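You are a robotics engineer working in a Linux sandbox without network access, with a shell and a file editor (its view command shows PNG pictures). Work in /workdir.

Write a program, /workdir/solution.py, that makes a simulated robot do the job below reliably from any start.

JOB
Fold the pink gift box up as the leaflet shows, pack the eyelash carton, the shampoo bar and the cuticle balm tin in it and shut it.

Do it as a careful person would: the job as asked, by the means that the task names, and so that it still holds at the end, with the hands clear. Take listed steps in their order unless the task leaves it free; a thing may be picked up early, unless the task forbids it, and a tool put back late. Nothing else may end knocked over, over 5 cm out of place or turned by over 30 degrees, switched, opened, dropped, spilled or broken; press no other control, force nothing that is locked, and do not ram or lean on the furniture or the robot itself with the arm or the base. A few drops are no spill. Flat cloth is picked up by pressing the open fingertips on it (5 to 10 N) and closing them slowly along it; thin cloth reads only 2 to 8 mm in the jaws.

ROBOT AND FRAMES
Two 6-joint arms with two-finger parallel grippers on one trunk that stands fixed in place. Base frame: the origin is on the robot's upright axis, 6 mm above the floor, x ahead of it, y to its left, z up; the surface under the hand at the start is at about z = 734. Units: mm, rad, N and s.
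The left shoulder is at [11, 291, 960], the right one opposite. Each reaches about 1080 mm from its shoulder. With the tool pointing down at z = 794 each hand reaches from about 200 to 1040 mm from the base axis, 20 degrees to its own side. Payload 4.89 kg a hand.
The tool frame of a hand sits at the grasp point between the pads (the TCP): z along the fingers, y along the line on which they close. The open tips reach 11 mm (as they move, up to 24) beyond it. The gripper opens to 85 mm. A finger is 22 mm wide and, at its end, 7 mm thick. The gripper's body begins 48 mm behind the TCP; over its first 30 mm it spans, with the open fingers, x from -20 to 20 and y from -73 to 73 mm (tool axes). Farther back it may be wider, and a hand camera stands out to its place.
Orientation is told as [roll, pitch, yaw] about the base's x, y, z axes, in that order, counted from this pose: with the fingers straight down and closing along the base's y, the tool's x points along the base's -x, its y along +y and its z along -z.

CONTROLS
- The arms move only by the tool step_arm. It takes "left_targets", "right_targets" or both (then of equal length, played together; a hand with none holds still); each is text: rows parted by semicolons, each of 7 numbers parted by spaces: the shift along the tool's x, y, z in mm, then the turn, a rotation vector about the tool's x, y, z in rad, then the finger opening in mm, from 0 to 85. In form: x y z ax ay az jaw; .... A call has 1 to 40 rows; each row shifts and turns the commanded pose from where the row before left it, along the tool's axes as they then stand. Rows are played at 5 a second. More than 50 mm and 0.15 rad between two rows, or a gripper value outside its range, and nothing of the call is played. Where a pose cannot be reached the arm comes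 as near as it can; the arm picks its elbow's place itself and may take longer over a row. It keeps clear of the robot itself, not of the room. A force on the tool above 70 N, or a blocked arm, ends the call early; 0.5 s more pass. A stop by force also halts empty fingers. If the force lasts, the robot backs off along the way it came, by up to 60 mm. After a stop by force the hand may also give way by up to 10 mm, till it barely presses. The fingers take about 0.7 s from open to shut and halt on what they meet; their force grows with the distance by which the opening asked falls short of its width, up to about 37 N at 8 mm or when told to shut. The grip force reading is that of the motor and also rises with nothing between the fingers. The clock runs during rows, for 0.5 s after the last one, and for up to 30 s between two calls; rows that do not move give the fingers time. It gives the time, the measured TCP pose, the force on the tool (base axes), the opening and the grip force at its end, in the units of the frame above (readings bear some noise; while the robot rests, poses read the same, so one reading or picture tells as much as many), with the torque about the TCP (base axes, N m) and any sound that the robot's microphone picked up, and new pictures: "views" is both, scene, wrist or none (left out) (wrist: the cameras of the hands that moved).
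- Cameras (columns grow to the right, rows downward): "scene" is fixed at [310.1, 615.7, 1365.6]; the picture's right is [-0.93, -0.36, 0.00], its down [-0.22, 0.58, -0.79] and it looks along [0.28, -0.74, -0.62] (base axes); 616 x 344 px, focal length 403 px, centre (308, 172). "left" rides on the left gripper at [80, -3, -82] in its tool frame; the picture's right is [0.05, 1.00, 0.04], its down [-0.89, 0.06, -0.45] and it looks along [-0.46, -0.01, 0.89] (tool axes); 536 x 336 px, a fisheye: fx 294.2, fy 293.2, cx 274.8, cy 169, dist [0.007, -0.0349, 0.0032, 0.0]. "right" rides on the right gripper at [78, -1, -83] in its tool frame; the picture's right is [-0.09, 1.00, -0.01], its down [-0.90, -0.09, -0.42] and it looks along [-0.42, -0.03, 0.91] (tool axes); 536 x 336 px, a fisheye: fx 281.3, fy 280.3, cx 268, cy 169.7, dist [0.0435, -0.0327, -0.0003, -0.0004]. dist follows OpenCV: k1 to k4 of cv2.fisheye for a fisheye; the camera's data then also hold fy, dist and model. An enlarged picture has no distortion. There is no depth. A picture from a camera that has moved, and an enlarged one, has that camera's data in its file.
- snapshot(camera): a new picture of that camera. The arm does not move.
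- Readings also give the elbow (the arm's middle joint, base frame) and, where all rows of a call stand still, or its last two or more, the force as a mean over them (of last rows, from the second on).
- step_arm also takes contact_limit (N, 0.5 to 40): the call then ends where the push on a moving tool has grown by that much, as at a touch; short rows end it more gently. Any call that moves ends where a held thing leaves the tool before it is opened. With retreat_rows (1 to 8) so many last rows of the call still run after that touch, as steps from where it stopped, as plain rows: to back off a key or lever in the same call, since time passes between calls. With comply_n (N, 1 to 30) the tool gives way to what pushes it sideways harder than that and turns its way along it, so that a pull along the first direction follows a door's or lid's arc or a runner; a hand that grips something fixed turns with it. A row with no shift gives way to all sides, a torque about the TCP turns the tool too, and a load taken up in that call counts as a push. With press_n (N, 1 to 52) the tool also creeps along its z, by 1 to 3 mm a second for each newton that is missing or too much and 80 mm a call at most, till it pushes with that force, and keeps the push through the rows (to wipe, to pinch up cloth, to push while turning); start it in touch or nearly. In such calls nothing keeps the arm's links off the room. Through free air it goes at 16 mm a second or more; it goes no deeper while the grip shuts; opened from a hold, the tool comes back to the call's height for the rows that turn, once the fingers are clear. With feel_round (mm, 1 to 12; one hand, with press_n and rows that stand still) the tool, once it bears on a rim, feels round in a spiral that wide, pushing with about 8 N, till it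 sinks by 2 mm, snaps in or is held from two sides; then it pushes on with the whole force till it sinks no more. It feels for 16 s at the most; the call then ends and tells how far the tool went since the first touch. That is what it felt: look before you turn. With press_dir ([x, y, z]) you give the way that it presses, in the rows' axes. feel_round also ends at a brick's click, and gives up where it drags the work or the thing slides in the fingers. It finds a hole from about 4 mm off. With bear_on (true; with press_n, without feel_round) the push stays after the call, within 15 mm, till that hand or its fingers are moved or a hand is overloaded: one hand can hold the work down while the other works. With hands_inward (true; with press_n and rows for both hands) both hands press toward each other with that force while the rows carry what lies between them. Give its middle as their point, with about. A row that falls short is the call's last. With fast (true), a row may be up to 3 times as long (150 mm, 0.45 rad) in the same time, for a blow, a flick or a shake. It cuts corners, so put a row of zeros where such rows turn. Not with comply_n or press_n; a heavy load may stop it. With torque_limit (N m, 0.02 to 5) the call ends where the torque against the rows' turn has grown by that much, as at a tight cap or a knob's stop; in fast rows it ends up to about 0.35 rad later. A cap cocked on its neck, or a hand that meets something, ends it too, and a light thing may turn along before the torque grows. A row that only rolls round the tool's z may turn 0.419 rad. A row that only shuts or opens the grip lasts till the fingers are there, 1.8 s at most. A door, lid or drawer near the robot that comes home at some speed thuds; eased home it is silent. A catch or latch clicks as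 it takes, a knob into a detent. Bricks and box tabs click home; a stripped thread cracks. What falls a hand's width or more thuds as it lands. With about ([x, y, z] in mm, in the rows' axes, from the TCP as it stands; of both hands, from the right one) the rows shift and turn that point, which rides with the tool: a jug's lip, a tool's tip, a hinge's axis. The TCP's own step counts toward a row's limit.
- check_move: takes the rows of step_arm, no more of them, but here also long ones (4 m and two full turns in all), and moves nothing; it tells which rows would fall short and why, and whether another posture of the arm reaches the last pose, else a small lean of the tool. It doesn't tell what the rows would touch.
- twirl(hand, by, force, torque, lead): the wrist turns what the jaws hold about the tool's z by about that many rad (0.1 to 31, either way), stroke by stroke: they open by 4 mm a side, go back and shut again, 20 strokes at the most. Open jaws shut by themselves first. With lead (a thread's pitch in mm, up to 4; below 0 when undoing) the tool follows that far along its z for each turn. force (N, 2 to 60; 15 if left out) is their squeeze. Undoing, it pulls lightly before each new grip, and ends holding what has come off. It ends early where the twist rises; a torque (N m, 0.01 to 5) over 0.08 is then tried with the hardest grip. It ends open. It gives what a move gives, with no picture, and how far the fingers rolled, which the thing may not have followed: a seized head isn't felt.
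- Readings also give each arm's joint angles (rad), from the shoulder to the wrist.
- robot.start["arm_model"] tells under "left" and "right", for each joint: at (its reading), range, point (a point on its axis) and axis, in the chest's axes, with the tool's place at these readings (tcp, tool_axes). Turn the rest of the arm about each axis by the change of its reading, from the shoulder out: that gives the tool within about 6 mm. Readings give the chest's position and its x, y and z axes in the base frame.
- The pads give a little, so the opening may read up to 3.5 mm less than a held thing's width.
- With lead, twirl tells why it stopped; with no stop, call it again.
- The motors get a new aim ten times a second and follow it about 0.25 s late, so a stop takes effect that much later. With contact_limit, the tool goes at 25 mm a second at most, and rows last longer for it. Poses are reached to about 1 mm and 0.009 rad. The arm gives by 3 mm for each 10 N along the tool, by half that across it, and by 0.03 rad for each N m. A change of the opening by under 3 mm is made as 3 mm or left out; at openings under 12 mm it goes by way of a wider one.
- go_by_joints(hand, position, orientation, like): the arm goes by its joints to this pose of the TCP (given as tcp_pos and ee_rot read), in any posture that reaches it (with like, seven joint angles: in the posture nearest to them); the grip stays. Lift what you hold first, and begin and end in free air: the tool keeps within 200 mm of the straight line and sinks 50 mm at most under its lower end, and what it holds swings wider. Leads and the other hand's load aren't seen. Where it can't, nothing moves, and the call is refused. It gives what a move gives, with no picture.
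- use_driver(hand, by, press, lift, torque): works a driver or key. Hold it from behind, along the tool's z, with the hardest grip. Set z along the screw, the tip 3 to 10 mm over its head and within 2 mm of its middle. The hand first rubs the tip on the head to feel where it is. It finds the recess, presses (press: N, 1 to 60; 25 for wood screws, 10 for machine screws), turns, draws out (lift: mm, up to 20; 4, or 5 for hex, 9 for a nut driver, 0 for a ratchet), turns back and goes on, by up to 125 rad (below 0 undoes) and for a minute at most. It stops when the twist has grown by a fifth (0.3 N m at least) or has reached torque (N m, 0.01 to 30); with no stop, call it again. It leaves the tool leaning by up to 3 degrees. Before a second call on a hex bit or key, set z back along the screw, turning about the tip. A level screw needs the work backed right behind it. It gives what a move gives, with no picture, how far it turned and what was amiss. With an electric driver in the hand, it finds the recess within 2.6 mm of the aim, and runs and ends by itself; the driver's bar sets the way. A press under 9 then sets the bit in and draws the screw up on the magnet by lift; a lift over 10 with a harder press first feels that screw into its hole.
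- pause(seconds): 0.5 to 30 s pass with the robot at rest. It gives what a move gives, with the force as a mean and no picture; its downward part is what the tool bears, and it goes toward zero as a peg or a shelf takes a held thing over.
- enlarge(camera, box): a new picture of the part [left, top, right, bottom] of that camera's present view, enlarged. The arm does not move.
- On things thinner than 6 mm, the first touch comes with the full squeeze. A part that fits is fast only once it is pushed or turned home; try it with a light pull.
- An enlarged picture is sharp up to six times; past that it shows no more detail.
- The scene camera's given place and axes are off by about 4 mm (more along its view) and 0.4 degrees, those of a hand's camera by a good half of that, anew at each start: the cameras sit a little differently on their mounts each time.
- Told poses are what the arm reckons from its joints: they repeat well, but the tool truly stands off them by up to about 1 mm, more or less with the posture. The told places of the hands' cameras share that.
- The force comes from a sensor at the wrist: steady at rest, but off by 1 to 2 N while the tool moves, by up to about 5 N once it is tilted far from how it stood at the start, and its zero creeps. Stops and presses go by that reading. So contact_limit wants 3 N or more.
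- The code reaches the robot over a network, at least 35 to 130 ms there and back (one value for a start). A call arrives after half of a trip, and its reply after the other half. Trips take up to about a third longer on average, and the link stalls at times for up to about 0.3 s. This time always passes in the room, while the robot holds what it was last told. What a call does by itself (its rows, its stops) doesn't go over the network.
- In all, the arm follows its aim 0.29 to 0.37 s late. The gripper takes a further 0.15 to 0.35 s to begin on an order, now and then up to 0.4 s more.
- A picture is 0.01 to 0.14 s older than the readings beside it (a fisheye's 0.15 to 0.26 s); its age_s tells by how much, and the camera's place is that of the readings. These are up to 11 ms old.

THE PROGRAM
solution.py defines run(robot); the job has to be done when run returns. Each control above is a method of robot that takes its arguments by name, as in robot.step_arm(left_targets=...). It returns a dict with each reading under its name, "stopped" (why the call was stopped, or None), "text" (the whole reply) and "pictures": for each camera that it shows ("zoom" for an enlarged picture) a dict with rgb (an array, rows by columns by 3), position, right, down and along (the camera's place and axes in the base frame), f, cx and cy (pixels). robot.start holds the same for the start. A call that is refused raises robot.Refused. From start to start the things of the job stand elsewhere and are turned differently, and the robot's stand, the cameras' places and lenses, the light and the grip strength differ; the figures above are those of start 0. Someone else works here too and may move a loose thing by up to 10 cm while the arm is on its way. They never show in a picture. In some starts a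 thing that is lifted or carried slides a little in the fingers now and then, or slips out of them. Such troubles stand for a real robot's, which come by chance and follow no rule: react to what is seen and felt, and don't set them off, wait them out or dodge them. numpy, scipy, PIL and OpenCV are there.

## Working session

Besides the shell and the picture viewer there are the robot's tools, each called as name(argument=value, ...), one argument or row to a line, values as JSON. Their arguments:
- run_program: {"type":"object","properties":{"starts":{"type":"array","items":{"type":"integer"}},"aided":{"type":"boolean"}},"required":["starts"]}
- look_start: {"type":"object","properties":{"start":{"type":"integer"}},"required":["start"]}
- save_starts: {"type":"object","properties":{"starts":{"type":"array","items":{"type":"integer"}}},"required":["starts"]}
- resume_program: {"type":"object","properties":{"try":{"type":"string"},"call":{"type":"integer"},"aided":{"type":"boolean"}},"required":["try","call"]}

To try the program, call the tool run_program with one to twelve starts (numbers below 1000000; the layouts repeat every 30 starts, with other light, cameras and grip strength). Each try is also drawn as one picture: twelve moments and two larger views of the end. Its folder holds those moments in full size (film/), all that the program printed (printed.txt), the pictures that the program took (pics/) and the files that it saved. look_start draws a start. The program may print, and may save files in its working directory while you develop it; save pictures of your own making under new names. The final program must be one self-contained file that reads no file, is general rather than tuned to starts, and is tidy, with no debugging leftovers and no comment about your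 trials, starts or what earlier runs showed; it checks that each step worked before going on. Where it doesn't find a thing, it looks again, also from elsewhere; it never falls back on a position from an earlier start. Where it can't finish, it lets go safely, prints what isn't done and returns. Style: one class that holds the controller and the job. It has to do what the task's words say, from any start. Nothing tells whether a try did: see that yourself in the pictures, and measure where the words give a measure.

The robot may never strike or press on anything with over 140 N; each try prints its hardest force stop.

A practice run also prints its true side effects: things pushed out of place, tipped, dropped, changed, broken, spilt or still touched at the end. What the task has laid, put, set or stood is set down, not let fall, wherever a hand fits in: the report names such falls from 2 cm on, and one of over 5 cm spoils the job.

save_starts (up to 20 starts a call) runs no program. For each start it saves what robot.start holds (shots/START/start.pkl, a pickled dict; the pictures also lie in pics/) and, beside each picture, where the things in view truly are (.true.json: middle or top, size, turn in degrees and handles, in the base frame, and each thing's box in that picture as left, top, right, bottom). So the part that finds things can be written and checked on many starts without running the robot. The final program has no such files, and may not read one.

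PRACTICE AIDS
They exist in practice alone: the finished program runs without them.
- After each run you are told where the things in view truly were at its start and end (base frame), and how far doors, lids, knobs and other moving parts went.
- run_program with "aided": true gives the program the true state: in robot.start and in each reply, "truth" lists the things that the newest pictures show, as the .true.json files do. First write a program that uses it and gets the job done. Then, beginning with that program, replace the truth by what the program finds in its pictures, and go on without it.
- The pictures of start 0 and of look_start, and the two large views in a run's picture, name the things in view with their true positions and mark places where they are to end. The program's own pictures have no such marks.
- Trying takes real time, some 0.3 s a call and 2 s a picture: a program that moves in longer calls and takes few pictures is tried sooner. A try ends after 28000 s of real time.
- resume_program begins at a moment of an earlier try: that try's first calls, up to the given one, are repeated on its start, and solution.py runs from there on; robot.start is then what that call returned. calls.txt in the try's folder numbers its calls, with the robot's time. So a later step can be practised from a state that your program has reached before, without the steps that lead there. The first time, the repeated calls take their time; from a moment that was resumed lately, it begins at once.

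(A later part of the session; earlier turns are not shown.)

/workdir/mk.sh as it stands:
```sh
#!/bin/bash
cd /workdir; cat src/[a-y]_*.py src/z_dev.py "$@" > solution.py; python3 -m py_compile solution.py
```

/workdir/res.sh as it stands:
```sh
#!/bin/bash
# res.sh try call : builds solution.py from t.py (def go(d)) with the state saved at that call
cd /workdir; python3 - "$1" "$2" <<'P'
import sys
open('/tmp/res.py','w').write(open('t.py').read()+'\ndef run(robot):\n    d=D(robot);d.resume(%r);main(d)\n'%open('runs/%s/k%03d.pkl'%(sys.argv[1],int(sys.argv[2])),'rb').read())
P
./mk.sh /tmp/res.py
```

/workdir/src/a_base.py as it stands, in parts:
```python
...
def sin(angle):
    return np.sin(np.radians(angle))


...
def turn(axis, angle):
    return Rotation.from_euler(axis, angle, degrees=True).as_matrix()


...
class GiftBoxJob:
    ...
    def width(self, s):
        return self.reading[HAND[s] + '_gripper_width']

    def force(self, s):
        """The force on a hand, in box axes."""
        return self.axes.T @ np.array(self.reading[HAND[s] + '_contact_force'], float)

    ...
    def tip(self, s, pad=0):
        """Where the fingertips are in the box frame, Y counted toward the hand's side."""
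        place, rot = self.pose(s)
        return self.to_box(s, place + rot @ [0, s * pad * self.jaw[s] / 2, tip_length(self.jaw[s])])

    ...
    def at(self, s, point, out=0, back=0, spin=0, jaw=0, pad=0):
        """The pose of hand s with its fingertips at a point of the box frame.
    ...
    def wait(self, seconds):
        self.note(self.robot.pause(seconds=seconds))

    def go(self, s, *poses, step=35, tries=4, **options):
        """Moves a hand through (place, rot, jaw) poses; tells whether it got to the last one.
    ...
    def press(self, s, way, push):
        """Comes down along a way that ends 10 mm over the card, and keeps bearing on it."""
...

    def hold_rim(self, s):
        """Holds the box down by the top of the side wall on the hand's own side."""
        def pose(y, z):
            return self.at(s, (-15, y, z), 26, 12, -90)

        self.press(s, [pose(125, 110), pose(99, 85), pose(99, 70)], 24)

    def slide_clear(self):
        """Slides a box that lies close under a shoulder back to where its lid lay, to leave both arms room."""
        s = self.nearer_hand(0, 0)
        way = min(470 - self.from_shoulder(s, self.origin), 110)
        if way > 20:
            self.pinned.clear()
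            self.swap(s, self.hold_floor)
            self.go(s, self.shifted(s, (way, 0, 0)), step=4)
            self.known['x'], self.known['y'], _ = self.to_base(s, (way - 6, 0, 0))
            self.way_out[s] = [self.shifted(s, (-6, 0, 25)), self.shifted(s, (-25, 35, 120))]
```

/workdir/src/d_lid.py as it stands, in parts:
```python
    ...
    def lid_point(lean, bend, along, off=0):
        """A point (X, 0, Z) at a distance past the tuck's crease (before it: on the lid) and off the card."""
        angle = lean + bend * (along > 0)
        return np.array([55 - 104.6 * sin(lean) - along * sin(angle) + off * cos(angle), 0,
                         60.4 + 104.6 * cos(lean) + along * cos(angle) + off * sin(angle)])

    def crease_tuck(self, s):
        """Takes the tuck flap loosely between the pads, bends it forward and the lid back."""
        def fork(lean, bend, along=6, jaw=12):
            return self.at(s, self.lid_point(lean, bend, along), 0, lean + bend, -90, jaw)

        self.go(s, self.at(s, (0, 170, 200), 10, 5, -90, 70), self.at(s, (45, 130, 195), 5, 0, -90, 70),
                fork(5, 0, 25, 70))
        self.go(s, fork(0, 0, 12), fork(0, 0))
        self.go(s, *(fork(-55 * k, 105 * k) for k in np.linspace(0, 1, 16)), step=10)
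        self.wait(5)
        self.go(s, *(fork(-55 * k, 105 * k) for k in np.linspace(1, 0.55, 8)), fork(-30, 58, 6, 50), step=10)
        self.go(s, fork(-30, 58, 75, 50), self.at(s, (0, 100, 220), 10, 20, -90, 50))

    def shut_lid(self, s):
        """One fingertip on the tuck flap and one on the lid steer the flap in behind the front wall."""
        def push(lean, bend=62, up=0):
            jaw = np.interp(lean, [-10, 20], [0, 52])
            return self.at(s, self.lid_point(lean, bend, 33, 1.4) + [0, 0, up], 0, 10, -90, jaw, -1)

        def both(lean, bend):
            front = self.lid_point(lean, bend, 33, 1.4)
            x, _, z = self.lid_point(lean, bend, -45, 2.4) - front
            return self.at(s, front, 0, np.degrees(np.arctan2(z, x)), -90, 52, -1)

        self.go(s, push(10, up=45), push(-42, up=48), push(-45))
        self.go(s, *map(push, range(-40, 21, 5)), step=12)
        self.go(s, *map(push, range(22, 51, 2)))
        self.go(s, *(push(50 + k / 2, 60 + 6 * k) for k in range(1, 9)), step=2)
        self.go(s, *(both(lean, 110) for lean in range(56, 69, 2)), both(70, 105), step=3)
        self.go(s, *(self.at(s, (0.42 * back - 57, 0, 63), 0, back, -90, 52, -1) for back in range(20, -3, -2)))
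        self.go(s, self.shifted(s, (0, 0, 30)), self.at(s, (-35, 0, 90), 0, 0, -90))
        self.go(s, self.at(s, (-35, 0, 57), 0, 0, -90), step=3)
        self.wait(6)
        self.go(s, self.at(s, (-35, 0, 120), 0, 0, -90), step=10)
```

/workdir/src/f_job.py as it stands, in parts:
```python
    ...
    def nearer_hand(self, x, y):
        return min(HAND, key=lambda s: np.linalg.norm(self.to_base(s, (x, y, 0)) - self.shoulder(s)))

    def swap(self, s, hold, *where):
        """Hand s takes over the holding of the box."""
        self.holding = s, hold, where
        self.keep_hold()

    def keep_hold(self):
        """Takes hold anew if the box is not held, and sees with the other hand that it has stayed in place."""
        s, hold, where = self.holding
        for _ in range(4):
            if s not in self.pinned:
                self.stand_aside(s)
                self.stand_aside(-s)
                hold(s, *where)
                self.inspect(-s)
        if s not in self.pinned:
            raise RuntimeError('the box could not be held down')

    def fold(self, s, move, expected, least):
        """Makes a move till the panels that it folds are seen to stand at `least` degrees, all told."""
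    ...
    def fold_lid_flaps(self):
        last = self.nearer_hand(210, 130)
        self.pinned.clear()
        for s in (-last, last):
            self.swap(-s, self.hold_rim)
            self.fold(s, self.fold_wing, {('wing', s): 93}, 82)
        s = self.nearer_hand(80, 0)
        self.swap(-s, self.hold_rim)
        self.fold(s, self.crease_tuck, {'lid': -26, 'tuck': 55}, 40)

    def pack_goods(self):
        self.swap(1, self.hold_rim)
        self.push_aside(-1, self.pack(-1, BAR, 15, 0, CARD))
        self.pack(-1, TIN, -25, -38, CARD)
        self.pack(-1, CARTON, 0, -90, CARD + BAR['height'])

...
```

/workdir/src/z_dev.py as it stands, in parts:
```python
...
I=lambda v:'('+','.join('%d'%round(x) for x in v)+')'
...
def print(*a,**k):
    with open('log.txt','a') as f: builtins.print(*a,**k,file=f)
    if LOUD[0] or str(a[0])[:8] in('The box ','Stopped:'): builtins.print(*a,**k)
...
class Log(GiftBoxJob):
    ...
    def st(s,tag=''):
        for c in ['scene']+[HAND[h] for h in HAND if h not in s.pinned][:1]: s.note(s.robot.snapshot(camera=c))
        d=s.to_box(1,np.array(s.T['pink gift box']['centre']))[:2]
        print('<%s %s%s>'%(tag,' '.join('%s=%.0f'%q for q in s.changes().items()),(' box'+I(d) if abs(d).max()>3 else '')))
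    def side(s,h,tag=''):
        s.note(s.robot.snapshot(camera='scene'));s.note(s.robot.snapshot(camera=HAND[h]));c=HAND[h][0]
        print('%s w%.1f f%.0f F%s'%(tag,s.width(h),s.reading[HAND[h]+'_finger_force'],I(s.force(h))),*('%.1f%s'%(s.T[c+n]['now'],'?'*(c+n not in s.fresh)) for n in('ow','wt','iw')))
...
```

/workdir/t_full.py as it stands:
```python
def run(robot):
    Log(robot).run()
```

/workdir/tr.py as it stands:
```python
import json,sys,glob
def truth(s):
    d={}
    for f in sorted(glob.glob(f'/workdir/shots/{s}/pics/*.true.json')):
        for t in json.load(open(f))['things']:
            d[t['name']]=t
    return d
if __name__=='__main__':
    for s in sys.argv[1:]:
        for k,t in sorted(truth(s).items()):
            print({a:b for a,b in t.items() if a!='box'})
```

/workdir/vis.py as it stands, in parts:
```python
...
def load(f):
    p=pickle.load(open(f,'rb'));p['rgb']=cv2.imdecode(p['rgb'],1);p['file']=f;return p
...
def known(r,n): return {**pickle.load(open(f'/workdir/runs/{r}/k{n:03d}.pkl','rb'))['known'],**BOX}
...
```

```bash
cd /workdir && for f in runs/05[1456]_*/log.txt; do grep -o ' l=[-0-9/]* tf=[-0-9/]*' $f | tr '\n' ' '; echo; done | paste - - - ; python3 - <<'E'
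import glob,pickle
for r in sorted(glob.glob('/workdir/runs/05[146]_start*')):
    prev=None
    for f in sorted(glob.glob(r+'/k*.pkl')):
        k=pickle.load(open(f,'rb'))['known']
        if k['tuck']>20 and prev['tuck']<20: print('%.0f/%.0f'%(prev['lid'],prev['wall',1]),end=' ')
        if k['lid']>45 and prev['lid']<45: print('(%.0f,%.0f)'%(prev['lid'],prev['tuck']),end='; ')
        prev=k
E
grep -c '' src/d_lid.py; diff -r src bak/src_056 && echo same; cat reach.py
```

```text
 l=-27/-27 tf=57/56  l=90/91 tf=90/88 	 l=-27/-26 tf=58/55  l=90/91 tf=90/88 	 l=-28/-27 tf=57/55  l=85/92 tf=90/88 
 l=-27/-26 tf=58/57  l=90/91 tf=90/88 	 l=-28/-27 tf=58/57  l=90/91 tf=90/88 	 l=-27/-26 tf=57/56  l=90/91 tf=90/88 
 l=-27/-26 tf=56/55  l=86/91 tf=90/88 	 l=-26/-27 tf=54/55  l=86/91 tf=88/88 	 l=-29/-26 tf=59/56  l=90/92 tf=90/88 
 l=-27/-26 tf=57/55  l=90/91 tf=90/88 	 l=-28/-26 tf=59/56  l=90/91 tf=90/88 	 l=-29/-27 tf=57/56  l=90/91 tf=90/88 
 l=-27/-27 tf=59/58  l=90/91 tf=90/88 	 l=-29/-27 tf=58/56  l=90/92 tf=90/88 	 l=-26/-25 tf=56/54  l=90/91 tf=90/88 
 l=-27/-26 tf=57/55  l=90/91 tf=90/88 	 l=-27/-26 tf=57/56  l=90/91 tf=90/88 	 l=-28/-27 tf=58/57  l=90/91 tf=90/88 
 l=-27/-27 tf=57/56  l=90/91 tf=90/88 	 l=-26/-25 tf=56/54  l=90/91 tf=90/88 	 l=-27/-26 tf=57/55  l=85/91 tf=90/89 
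 l=-28/-27 tf=58/56  l=90/91 tf=90/88 	 l=-27/-26 tf=56/55  l=90/91 tf=90/88 	 l=-30/-26 tf=58/56  l=55/54 tf=45/46  l=56/54 tf=43/45  l=56/54 tf=43/45 
 l=-27/-26 tf=58/56  l=90/91 tf=90/88 	 l=-28/-26 tf=57/55  l=90/91 tf=90/88 	 l=-28/-27 tf=57/56  l=90/91 tf=90/88 
10/87 (-28,57); 11/87 (-28,58); 11/88 (-28,57); 10/88 (-27,58); 11/89 (-28,58); 9/88 (-27,57); 10/88 (-27,56); 5/91 (-25,54); 11/87 (-29,59); 12/87 (-27,57); 10/87 (-27,59); 3/89 (-28,57); 9/88 (-27,59); 8/89 (-28,58); 11/88 (-25,56); 12/87 (-26,56); 10/87 (-27,57); 10/87 (-28,58); 13/88 (-27,56); 7/89 (-30,58); 11/88 (-28,58); 11/88 (-28,57); 11/88 (-28,57); 73
same
"""offline: play the whole job on a fake robot for each layout; report the auto-lean per stage and rows out of reach"""
import numpy as np,sys,io,contextlib,pickle,inspect
from tr import truth
import solution as S
from scipy.spatial.transform import Rotation
SKIP={'go','play','at','reachable','shifted','pose','edge','fork','push','inner','front','both','on_lid','gripping','<genexpr>','<lambda>','<listcomp>','feel_table','bear_on_edge','press','look_at','stage','carry'}
def stage():
    f=sys._getframe(1)
    while f.f_code.co_name in SKIP: f=f.f_back
    return f.f_code.co_name
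def spheres(h,p,R,jaw):
    base=np.array([60,420.*h,960]);w=p-242*R[:,2]-base;sw=S.bearing(*w[:2])+h*np.degrees(np.arcsin(min(1,133/np.hypot(*w[:2]))))
    u=np.array([S.cos(sw),S.sin(sw),0]);n=np.array([-u[1],u[0],0]);link=S.unit(np.cross(R[:,2],n));w2=w-100*link;w1=w2+127*h*n
    d=np.hypot(w1@u,w1[2]);el=np.arctan2(w1[2],w1@u)+np.arccos(np.clip((425**2+d*d-392**2)/(850*d),-1,1));e=425*(np.cos(el)*u+[0,0,np.sin(el)]);m=-h*n;t=p-base
    caps=[(138*m,e+138*m,55),(e+140*m,e,58),(e,w1,40),(w1,w2,42),(w2-20*link,w,42),(w-20*R[:,2],t-100*R[:,2],42),(t+R@[0,55,-70],t+R@[0,-55,-70],20),(t+R@[80,0,-100],t+R@[-40,0,-100],20)]
    caps+=[(t+R@[0,k*50,-60],t+R@[0,k*(jaw/2+5),10],12) for k in(1,-1)]
    return np.vstack([np.c_[np.linspace(a,b,int(np.linalg.norm(a-b)/25)+2)+base,np.full((int(np.linalg.norm(a-b)/25)+2,2),[r,i])] for i,(a,b,r) in enumerate(caps)])
NM='up elb fore w1 w2 w3 kn cam f f'.split()
def gap(A,B):
    D=np.linalg.norm(A[:,None,:3]-B[None,:,:3],axis=2)-A[:,None,3]-B[None,:,3]+500*((A[:,None,4]>4)&(B[None,:,4]>4));i,j=np.unravel_index(D.argmin(),D.shape)
    return D[i,j],NM[int(A[i,4])]+'/'+NM[int(B[j,4])]
class Fake(S.GiftBoxJob):
    def __init__(s,lay,i=0):
        class R: start=pickle.load(open(f'shots/{i}/start.pkl','rb'));Refused=KeyError
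        super().__init__(R);s.tilt={};s.short={};s.rows=0;s.gap={};s.lay=lay;s.held=False;s.trail=[]
    def reachable(s,h,p,rot,*a):
        r=super().reachable(h,p,rot,*a);k=stage()+S.HAND[h][0].upper();s.tilt[k]=max(s.tilt.get(k,0),np.degrees(Rotation.from_matrix(rot.T@r[1]).magnitude()));return r
    def play(s,h,rows,**k):
        other=spheres(-h,*s.aim[-h],s.jaw[-h]);k=stage()+S.HAND[h][0].upper()
        for p,R,j in rows[::-1][::2]:
            me=spheres(h,p,R,j);s.gap[k]=min(s.gap.get(k,(999,'')),gap(me,other));s.trail.append((k,me))
            sp,ro=s.posture(h,p,R);s.rows+=1
            if sp<2 or abs(ro)>174 or sp>600: s.short[k]=(int(sp),int(ro))
        s.aim[h]=rows[-1][:2];s.jaw[h]=rows[-1][2];return dict(stopped=None,text='')
    def wait(s,t):pass
    def picture(s,h):pass
    def pose(s,h):return s.aim[h] if hasattr(s,'aim') else super().pose(h)
    def width(s,h):return s.jaw[h] if hasattr(s,'jaw') else 85
    def force(s,h):return np.zeros(3)
    def press(s,h,way,push): s.go(h,*way);s.way_out[h]=way[::-1];s.go(h,s.shifted(h,(0,0,-10)));s.pinned[h]=1
    def feel_table(s,h,f,pad): s.go(h,f(0));return 0
    def inspect(s,h,*steps):
        s.look_at_box(h)
        for e in steps: s.known.update(e)
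    def find_blank(s):
        s.known.update(zip(('x','y','z','yaw'),s.lay[0]))
        for h in S.HAND:
            t=s.to_base(h,(50,0,0))
            for a,sl in((-30,40),(30,20),(90,40)): s.look_at(h,t,s.easiest_heading(h,t)-h*a,sl,400)
            s.stand_aside(h)
    def grips(s,h):return s.held
    def lock_side(s,h): super().lock_side(h);return True
    def pick(s,h,it): s.held=True;return super().pick(h,it)
    def let_go(s,h): s.held=False;super().let_go(h)
    def overhang(s,*a): return 0
def fake(lay,i=0):
    f=Fake(lay,i)
    def spot(it,P,span):
        if span==60: return {**it,**dict(zip('xyz',f.to_base(-1,(12,37,3))))},2
        return {**it,**dict(zip(('x','y','heading'),lay[1][it['name']]))},2
    S.spot=spot;S.fit=lambda a,*b:a;S.is_seen=lambda *a:True;S.print=lambda *a:None if a[0][0]=='T' else print(*a)
    f.run();return f
def layout(i):
    t=truth(i);b=t['pink gift box']
    return (*b['centre'],b['yaw']+90),{n:(*t[n]['centre'][:2],t[n]['yaw']) for n in('eyelash carton','shampoo bar','cuticle balm tin')}
def line(f,lim=(45,20)):
    return ' '.join('%s:%d'%q for q in f.tilt.items() if q[1]>8)+' '+str(f.short or '')+'| '+' '.join('%s:%d(%s)'%(k,*v) for k,v in f.gap.items() if v[0]<(lim[0] if 'up' in v[1] or 'elb' in v[1] else lim[1]))
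if __name__=='__main__':
    for i in map(int,sys.argv[1:] or range(20)):
        l=layout(i);print(i,S.I(np.array(l[0])[[0,1,3]]),line(fake(l,i)))
```

```bash
cd /workdir && python3 - <<'E'
import re
def sub(f,a,b):
    t=open(f).read();assert t.count(a)==1,(f,a,t.count(a));open(f,'w').write(t.replace(a,b))
sub('src/a_base.py','''    def hold_rim(self, s):
        """Holds the box down by the top of the side wall on the hand's own side."""
        def pose(y, z):
            return self.at(s, (-15, y, z), 26, 12, -90)

        self.press(s, [pose(125, 110), pose(99, 85), pose(99, 70)], 24)
''','''    def hold_rim(self, s, y=99):
        """Holds the box down by the top of the side wall on the hand's own side, by default clear of the lid's swing."""
        self.press(s, [self.at(s, (-15, *point), 26, 12, -90) for point in ((125, 110), (y, 85), (y, 70))], 24)
''')
sub('src/f_job.py','''    def keep_hold(self):
        """Takes hold anew if the box is not held, and sees with the other hand that it has stayed in place."""
        s, hold, where = self.holding
        for _ in range(4):
            if s not in self.pinned:
''','''    def holds(self, s):
        return s in self.pinned and self.force(s)[2] > 10

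    def keep_hold(self):
        """Takes hold anew if the box is not held, and sees with the other hand that it has stayed in place."""
        s, hold, where = self.holding
        for _ in range(4):
            if not self.holds(s):
''')
sub('src/f_job.py','''        if s not in self.pinned:
            raise''','''        if not self.holds(s):
            raise''')
sub('src/f_job.py','''        self.swap(1, self.hold_rim)
''','''        self.pinned.clear()
        self.swap(1, self.hold_rim, 95)
''')
sub('src/f_job.py','''        s = self.nearer_hand(80, 0)
        self.swap(-s, self.hold_rim)
        self.fold(s, self.shut_lid, {'lid': 90, 'tuck': 90}, 165)
''','''        s = self.nearer_hand(80, 0)
        self.pinned.clear()
        self.swap(-s, self.hold_rim)
        self.fold(s, self.shut_lid, {'lid': 90, 'tuck': 90}, 168)
''')
t=open('src/d_lid.py').read()
a=t.index('    def crease_tuck');b=t.index('    def shut_lid')
t=t[:a]+'''    def crease_tuck(self, s):
        """Takes the tuck flap loosely between the pads, sets the lid upright, bends the flap forward and the lid back."""
        def fork(lean, bend, away=0, jaw=12, y=0):
            back = np.clip(lean + bend, 0, 50)
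            skew = 47 * sin(lean + bend - back)
            point = self.lid_point(lean, bend, 6) + turn('y', -back) @ [-skew / 2, y, away]
            return self.at(s, point, y / 26, back, -90, min(jaw + abs(skew), 85))

        seen = self.known['lid'], self.known['tuck']
        upright = min(seen[0], 0), seen[1]
        self.go(s, self.at(s, (0, 170, 200), 10, 5, -90, 70), fork(*seen, 30, 70, 130), fork(*seen, 19, 70))
        self.go(s, fork(*seen, 6, 40), fork(*seen))
        self.go(s, *(fork(*angles) for angles in [*np.linspace(seen, upright, 8), *np.linspace(upright, (-55, 105), 16)]),
                step=10)
        self.wait(5)
        self.go(s, *(fork(-55 * k, 105 * k) for k in np.linspace(1, 0.55, 8)), fork(-30, 58, 0, 50), step=10)
        self.go(s, fork(-30, 58, 70, 50), self.at(s, (0, 100, 220), 10, 20, -90, 50))

'''+t[b:]
t=t.replace('''        self.go(s, push(10, up=45), push(-42''','''        if self.known['lid'] > 20 and self.known['lid'] + self.known['tuck'] < 130:
            self.crease_tuck(s)
        self.go(s, push(10, up=45), push(-42''')
t=t.replace('''        """One fingertip on the tuck flap and one on the lid steer the flap in behind the front wall."""''','''        """One fingertip on the tuck flap and one on the lid steer the flap in behind the front wall.

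        A lid that has sprung back half way is first opened again.
        """''')
open('src/d_lid.py','w').write(t)
E
cat > t.py <<'E'
class D(Log):
    def play(s,h,rows,**k):
        if not s.fine: return super().play(h,rows,**k)
        for i in range(0,len(rows),6):
            r=super().play(h,rows[i:i+6],**k)
            s.st('tip%s F%s H%d w%.0f'%(I(s.tip(h)),I(s.force(h)),s.force(-h)[2],s.width(h)))
            if r['stopped']: break
        return r
    fine=False
def main(self):
    self.holding=1,self.hold_rim,()
    self.fine=True
    self.shut_lid(-1)
E
./res.sh 056_start10062 497
```

```text
(no output)
```

resume_program(
  try="056_start10062",
  call=497,
  aided=true,
)

```text
start 10062: the program ran to its end; ended at 1045 s after 108 calls; force stops 0; side effects: gift box left side is still touched; gift box left roll is still touched; picture: runs/058_start10062/film.png
truly, at the start (base frame, mm): pink gift box middle [670.0, -140.0, 749.0], turned -150.0 degrees; eyelash carton middle [510.0, -405.0, 762.0], turned 48.0 degrees; pink gift box inside top [672.0, -144.0, 751.0], turned -150.0 degrees; shampoo bar middle [603.0, -445.0, 764.0], turned -171.0 degrees; cuticle balm tin middle [625.0, -511.0, 762.0], turned 41.0 degrees; pink gift box front wall middle [628.0, -69.0, 749.0], turned to 0.0 degrees (shut 90.0, open 0.0); gift goods board middle [582.0, -458.0, 751.0], turned 39.0 degrees; pink gift box right front ear middle [530.0, -127.0, 749.0], turned to -0.0 degrees (shut 90.0, open 0.0); pink gift box left front ear middle [727.0, -12.0, 749.0], turned to -0.0 degrees (shut 90.0, open 0.0); pink gift box right outer wall middle [563.0, -202.0, 749.0], turned to -0.0 degrees (shut 90.0, open 0.0); pink gift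 box right wall top middle [535.0, -219.0, 749.0], turned to 0.0 degrees (shut 90.0, open 0.0); pink gift box left outer wall middle [776.0, -79.0, 749.0], turned to -0.0 degrees (shut 90.0, open 0.0); pink gift box right inner wall middle [507.0, -235.0, 749.0], turned to 0.0 degrees (shut 90.0, open 0.0); pink gift box left wall top middle [804.0, -62.0, 749.0], turned to 0.0 degrees (shut 90.0, open 0.0); pink gift box back wall middle [712.0, -213.0, 749.0], turned to -0.0 degrees (shut 90.0, open 0.0); pink gift box right back ear middle [613.0, -269.0, 749.0], turned to 0.0 degrees (shut 90.0, open 0.0)
truly, at the end (base frame, mm): pink gift box middle [678.0, -159.0, 749.0], turned -145.0 degrees; pink gift box left wall top middle [752.0, -107.0, 808.0], turned to 93.0 degrees (shut 90.0, open 0.0); pink gift box left outer wall middle [755.0, -105.0, 779.0], turned to 89.8 degrees (shut 90.0, open 0.0); pink gift box left lid wing middle [745.0, -113.0, 784.0], turned to 91.1 degrees (shut 90.0, open 0.0); pink gift box left inner wall middle [749.0, -109.0, 779.0], turned to 86.3 degrees (shut 90.0, open 0.0); pink gift box lid middle [679.0, -160.0, 806.0], turned to 91.3 degrees (shut 90.0, open 0.0); pink gift box front wall middle [647.0, -115.0, 778.0], turned to 89.3 degrees (shut 90.0, open 0.0); pink gift box tuck flap middle [649.0, -118.0, 778.0], turned to 88.3 degrees (shut 90.0, open 0.0); pink gift box right wall top middle [605.0, -212.0, 808.0], turned to 92.5 degrees (shut 90.0, open 0.0); pink gift box right lid wing middle [613.0, -207.0, 784.0], turned to 91.7 degrees (shut 90.0, open 0.0); pink gift box back wall middle [709.0, -203.0, 779.0], turned to 91.1 degrees (shut 90.0, open 0.0); pink gift box right inner wall middle [608.0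, -210.0, 779.0], turned to 86.8 degrees (shut 90.0, open 0.0); pink gift box right outer wall middle [602.0, -214.0, 779.0], turned to 89.5 degrees (shut 90.0, open 0.0); gift box leaflet middle [1092.0, -146.0, 880.0], turned -108.0 degrees; gift goods board middle [582.0, -458.0, 751.0], turned 39.0 degrees
truly, parts that move: pink gift box front wall turns from 90 (shut) to 0 (open) degrees: 0 at the start, 0 to 91.3 on the way, 89.3 at the end; pink gift box right front ear turns from 90 (shut) to 0 (open) degrees: -0 at the start, -0 to 89.5 on the way, 89.5 at the end; pink gift box left front ear turns from 90 (shut) to 0 (open) degrees: -0 at the start, -0 to 89.5 on the way, 89.5 at the end; pink gift box right outer wall turns from 90 (shut) to 0 (open) degrees: -0 at the start, -0 to 89.5 on the way, 89.5 at the end; pink gift box right wall top turns from 90 (shut) to 0 (open) degrees: 0 at the start, 0 to 92.5 on the way, 92.5 at the end; pink gift box left outer wall turns from 90 (shut) to 0 (open) degrees: -0 at the start, -0 to 89.8 on the way, 89.8 at the end; pink gift box right inner wall turns from 90 (shut) to 0 (open) degrees: 0 at the start, 0 to 86.8 on the way, 86.8 at the end; pink gift box left wall top turns from 90 (shut) to 0 (open) degrees: 0 at the start, 0 to 93 on the way, 93 at the end
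<tip(-35,151,166) F(2,-1,1) H23 w85 row=90>
<tip(-65,32,120) F(4,-1,0) H22 w85 rfe=90>
<tip(-62,1,119) F(3,-2,0) H23 w85 >
<tip(-48,1,107) F(3,-2,0) H22 w48 >
<tip(-18,1,138) F(2,-2,-1) H23 w33 l=37>
<tip(27,1,164) F(3,-1,-1) H22 w14 l=16 lfe=90>
<tip(64,1,169) F(2,-2,-1) H22 w11 l=-1 lbe=90>
<tip(102,0,156) F(2,-1,2) H22 w11 l=-23 tf=65>
<tip(133,1,132) F(4,-2,4) H23 w12 l=-47 tf=92>
<tip(136,0,126) F(4,0,4) H22 w12 l=-50 tf=96>
<tip(115,0,149) F(2,-1,0) H22 w11 l=-31 tf=58>
<tip(105,0,157) F(2,-1,0) H22 w50 l=-18 tf=55>
<tip(0,100,220) F(1,0,0) H22 w50 l=-14 tf=51>
<tip(85,1,220) F(1,0,0) H22 w0 >
<tip(121,1,167) F(0,0,0) H23 w0 >
<tip(59,0,185) F(1,0,0) H22 w0 l=-7>
<tip(17,1,174) F(1,0,1) H22 w44 l=18 tf=57>
<tip(13,1,170) F(1,0,2) H22 w52 l=20 tf=61>
<tip(-8,1,154) F(1,0,1) H22 w52 l=31>
<tip(-24,1,133) F(2,-1,1) H22 w52 l=42>
<tip(-30,1,122) F(1,-1,1) H22 w52 l=47 tf=64>
<tip(-29,1,114) F(0,-2,2) H22 w52 tf=75>
<tip(-25,0,107) F(-2,0,2) H22 w52 l=50 tf=86>
<tip(-18,0,98) F(-3,0,2) H22 w52 tf=100>
<tip(-17,0,97) F(-3,-1,2) H22 w52 l=53 tf=103>
<tip(-18,0,88) F(-1,0,2) H22 w52 l=59 tf=106>
<tip(-21,1,80) F(-1,-1,2) H21 w52 l=65>
<tip(-24,0,75) F(2,0,1) H21 w52 tf=103>
<tip(-27,1,70) F(0,-1,3) H21 w52 l=77 tf=100>
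<tip(-31,0,64) F(1,1,3) H22 w52 l=88 tf=92>
<tip(-35,1,91) F(0,0,0) H22 w0 >
<tip(-35,1,73) F(0,0,1) H21 w0 >
<tip(-35,1,59) F(1,0,2) H21 w0 l=91 tf=88>
<tip(-35,0,112) F(1,0,-1) H21 w0 >
<tip(-35,0,121) F(0,0,0) H22 w0 >
```

```bash
cd /workdir && ./mk.sh t_full.py && python3 reach.py 2>&1 | cut -c1-220; cp -r src bak/src_059
```

```text
Stopped: the box could not be held down. Not done: folding up the back and front walls; folding the ears in; locking the side walls; folding the lid's wings and tuck flap; packing the goods; shutting the box.
0 (588,2,22)  | 
Stopped: the box could not be held down. Not done: folding up the back and front walls; folding the ears in; locking the side walls; folding the lid's wings and tuck flap; packing the goods; shutting the box.
1 (703,63,6)  | 
Stopped: the box could not be held down. Not done: folding up the back and front walls; folding the ears in; locking the side walls; folding the lid's wings and tuck flap; packing the goods; shutting the box.
2 (699,273,-37)  | 
Stopped: the box could not be held down. Not done: folding up the back and front walls; folding the ears in; locking the side walls; folding the lid's wings and tuck flap; packing the goods; shutting the box.
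3 (561,103,-29)  | 
Stopped: the box could not be held down. Not done: folding up the back and front walls; folding the ears in; locking the side walls; folding the lid's wings and tuck flap; packing the goods; shutting the box.
4 (673,232,31)  | 
Stopped: the box could not be held down. Not done: folding up the back and front walls; folding the ears in; locking the side walls; folding the lid's wings and tuck flap; packing the goods; shutting the box.
5 (569,214,-29)  | 
Stopped: the box could not be held down. Not done: folding up the back and front walls; folding the ears in; locking the side walls; folding the lid's wings and tuck flap; packing the goods; shutting the box.
6 (668,103,-19)  | 
Stopped: the box could not be held down. Not done: folding up the back and front walls; folding the ears in; locking the side walls; folding the lid's wings and tuck flap; packing the goods; shutting the box.
7 (696,-41,22)  | 
Stopped: the box could not be held down. Not done: folding up the back and front walls; folding the ears in; locking the side walls; folding the lid's wings and tuck flap; packing the goods; shutting the box.
8 (690,-198,-18)  | 
Stopped: the box could not be held down. Not done: folding up the back and front walls; folding the ears in; locking the side walls; folding the lid's wings and tuck flap; packing the goods; shutting the box.
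9 (566,-2,18)  | 
Stopped: the box could not be held down. Not done: folding up the back and front walls; folding the ears in; locking the side walls; folding the lid's wings and tuck flap; packing the goods; shutting the box.
10 (668,1,6)  | 
Stopped: the box could not be held down. Not done: folding up the back and front walls; folding the ears in; locking the side walls; folding the lid's wings and tuck flap; packing the goods; shutting the box.
11 (550,345,-6)  | 
Stopped: the box could not be held down. Not done: folding up the back and front walls; folding the ears in; locking the side walls; folding the lid's wings and tuck flap; packing the goods; shutting the box.
12 (670,-140,-60)  | 
Stopped: the box could not be held down. Not done: folding up the back and front walls; folding the ears in; locking the side walls; folding the lid's wings and tuck flap; packing the goods; shutting the box.
13 (414,444,-21)  | 
Stopped: the box could not be held down. Not done: folding up the back and front walls; folding the ears in; locking the side walls; folding the lid's wings and tuck flap; packing the goods; shutting the box.
14 (594,345,39)  {'stand_asideL': (605, 51), 'look_at_boxL': (601, 31)}| 
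Stopped: the box could not be held down. Not done: folding up the back and front walls; folding the ears in; locking the side walls; folding the lid's wings and tuck flap; packing the goods; shutting the box.
15 (564,13,33)  | 
Stopped: the box could not be held down. Not done: folding up the back and front walls; folding the ears in; locking the side walls; folding the lid's wings and tuck flap; packing the goods; shutting the box.
16 (627,118,2)  | 
Stopped: the box could not be held down. Not done: folding up the back and front walls; folding the ears in; locking the side walls; folding the lid's wings and tuck flap; packing the goods; shutting the box.
17 (568,-23,24)  | 
Stopped: the box could not be held down. Not done: folding up the back and front walls; folding the ears in; locking the side walls; folding the lid's wings and tuck flap; packing the goods; shutting the box.
18 (744,232,-16)  | 
Stopped: the box could not be held down. Not done: folding up the back and front walls; folding the ears in; locking the side walls; folding the lid's wings and tuck flap; packing the goods; shutting the box.
19 (706,294,-16)  | 
```

```bash
cd /workdir && sed -i 's/    def force(s,h):return np.zeros(3)/    def force(s,h):return np.zeros(3)\n    def holds(s,h):return h in s.pinned/' reach.py && python3 reach.py 2>&1 | cut -c1-250
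```

```text
0 (588,2,22)  | 
1 (703,63,6)  | 
2 (699,273,-37) fold_wingR:12 push_asideR:11 | 
3 (561,103,-29)  | 
4 (673,232,31)  | 
5 (569,214,-29)  | 
6 (668,103,-19)  | 
7 (696,-41,22)  | 
8 (690,-198,-18)  | 
9 (566,-2,18)  | 
10 (668,1,6)  | 
11 (550,345,-6)  | 
12 (670,-140,-60) fold_earL:17 round_earL:20 raise_sideL:9 fold_wingL:12 | 
13 (414,444,-21) fold_wingR:11 push_asideR:11 | lift_back_wallR:38(kn/up) fold_wingR:31(w3/up) putR:44(w2/up)
14 (594,345,39)  {'stand_asideL': (605, 51), 'look_at_boxL': (601, 31), 'crease_front_wallL': (606, -20), 'fold_earL': (634, 4), 'nudge_wallsL': (609, -9), 'crease_sideL': (625, 4), 'lock_sideL': (624, 0), 'hold_rimL': (604, 56)}| 
15 (564,13,33)  {'fold_earL': (612, -46), 'crease_sideL': (600, -48)}| 
16 (627,118,2)  | 
17 (568,-23,24)  | 
18 (744,232,-16) push_asideR:8 | 
19 (706,294,-16) fold_wingR:8 push_asideR:13 | 
```

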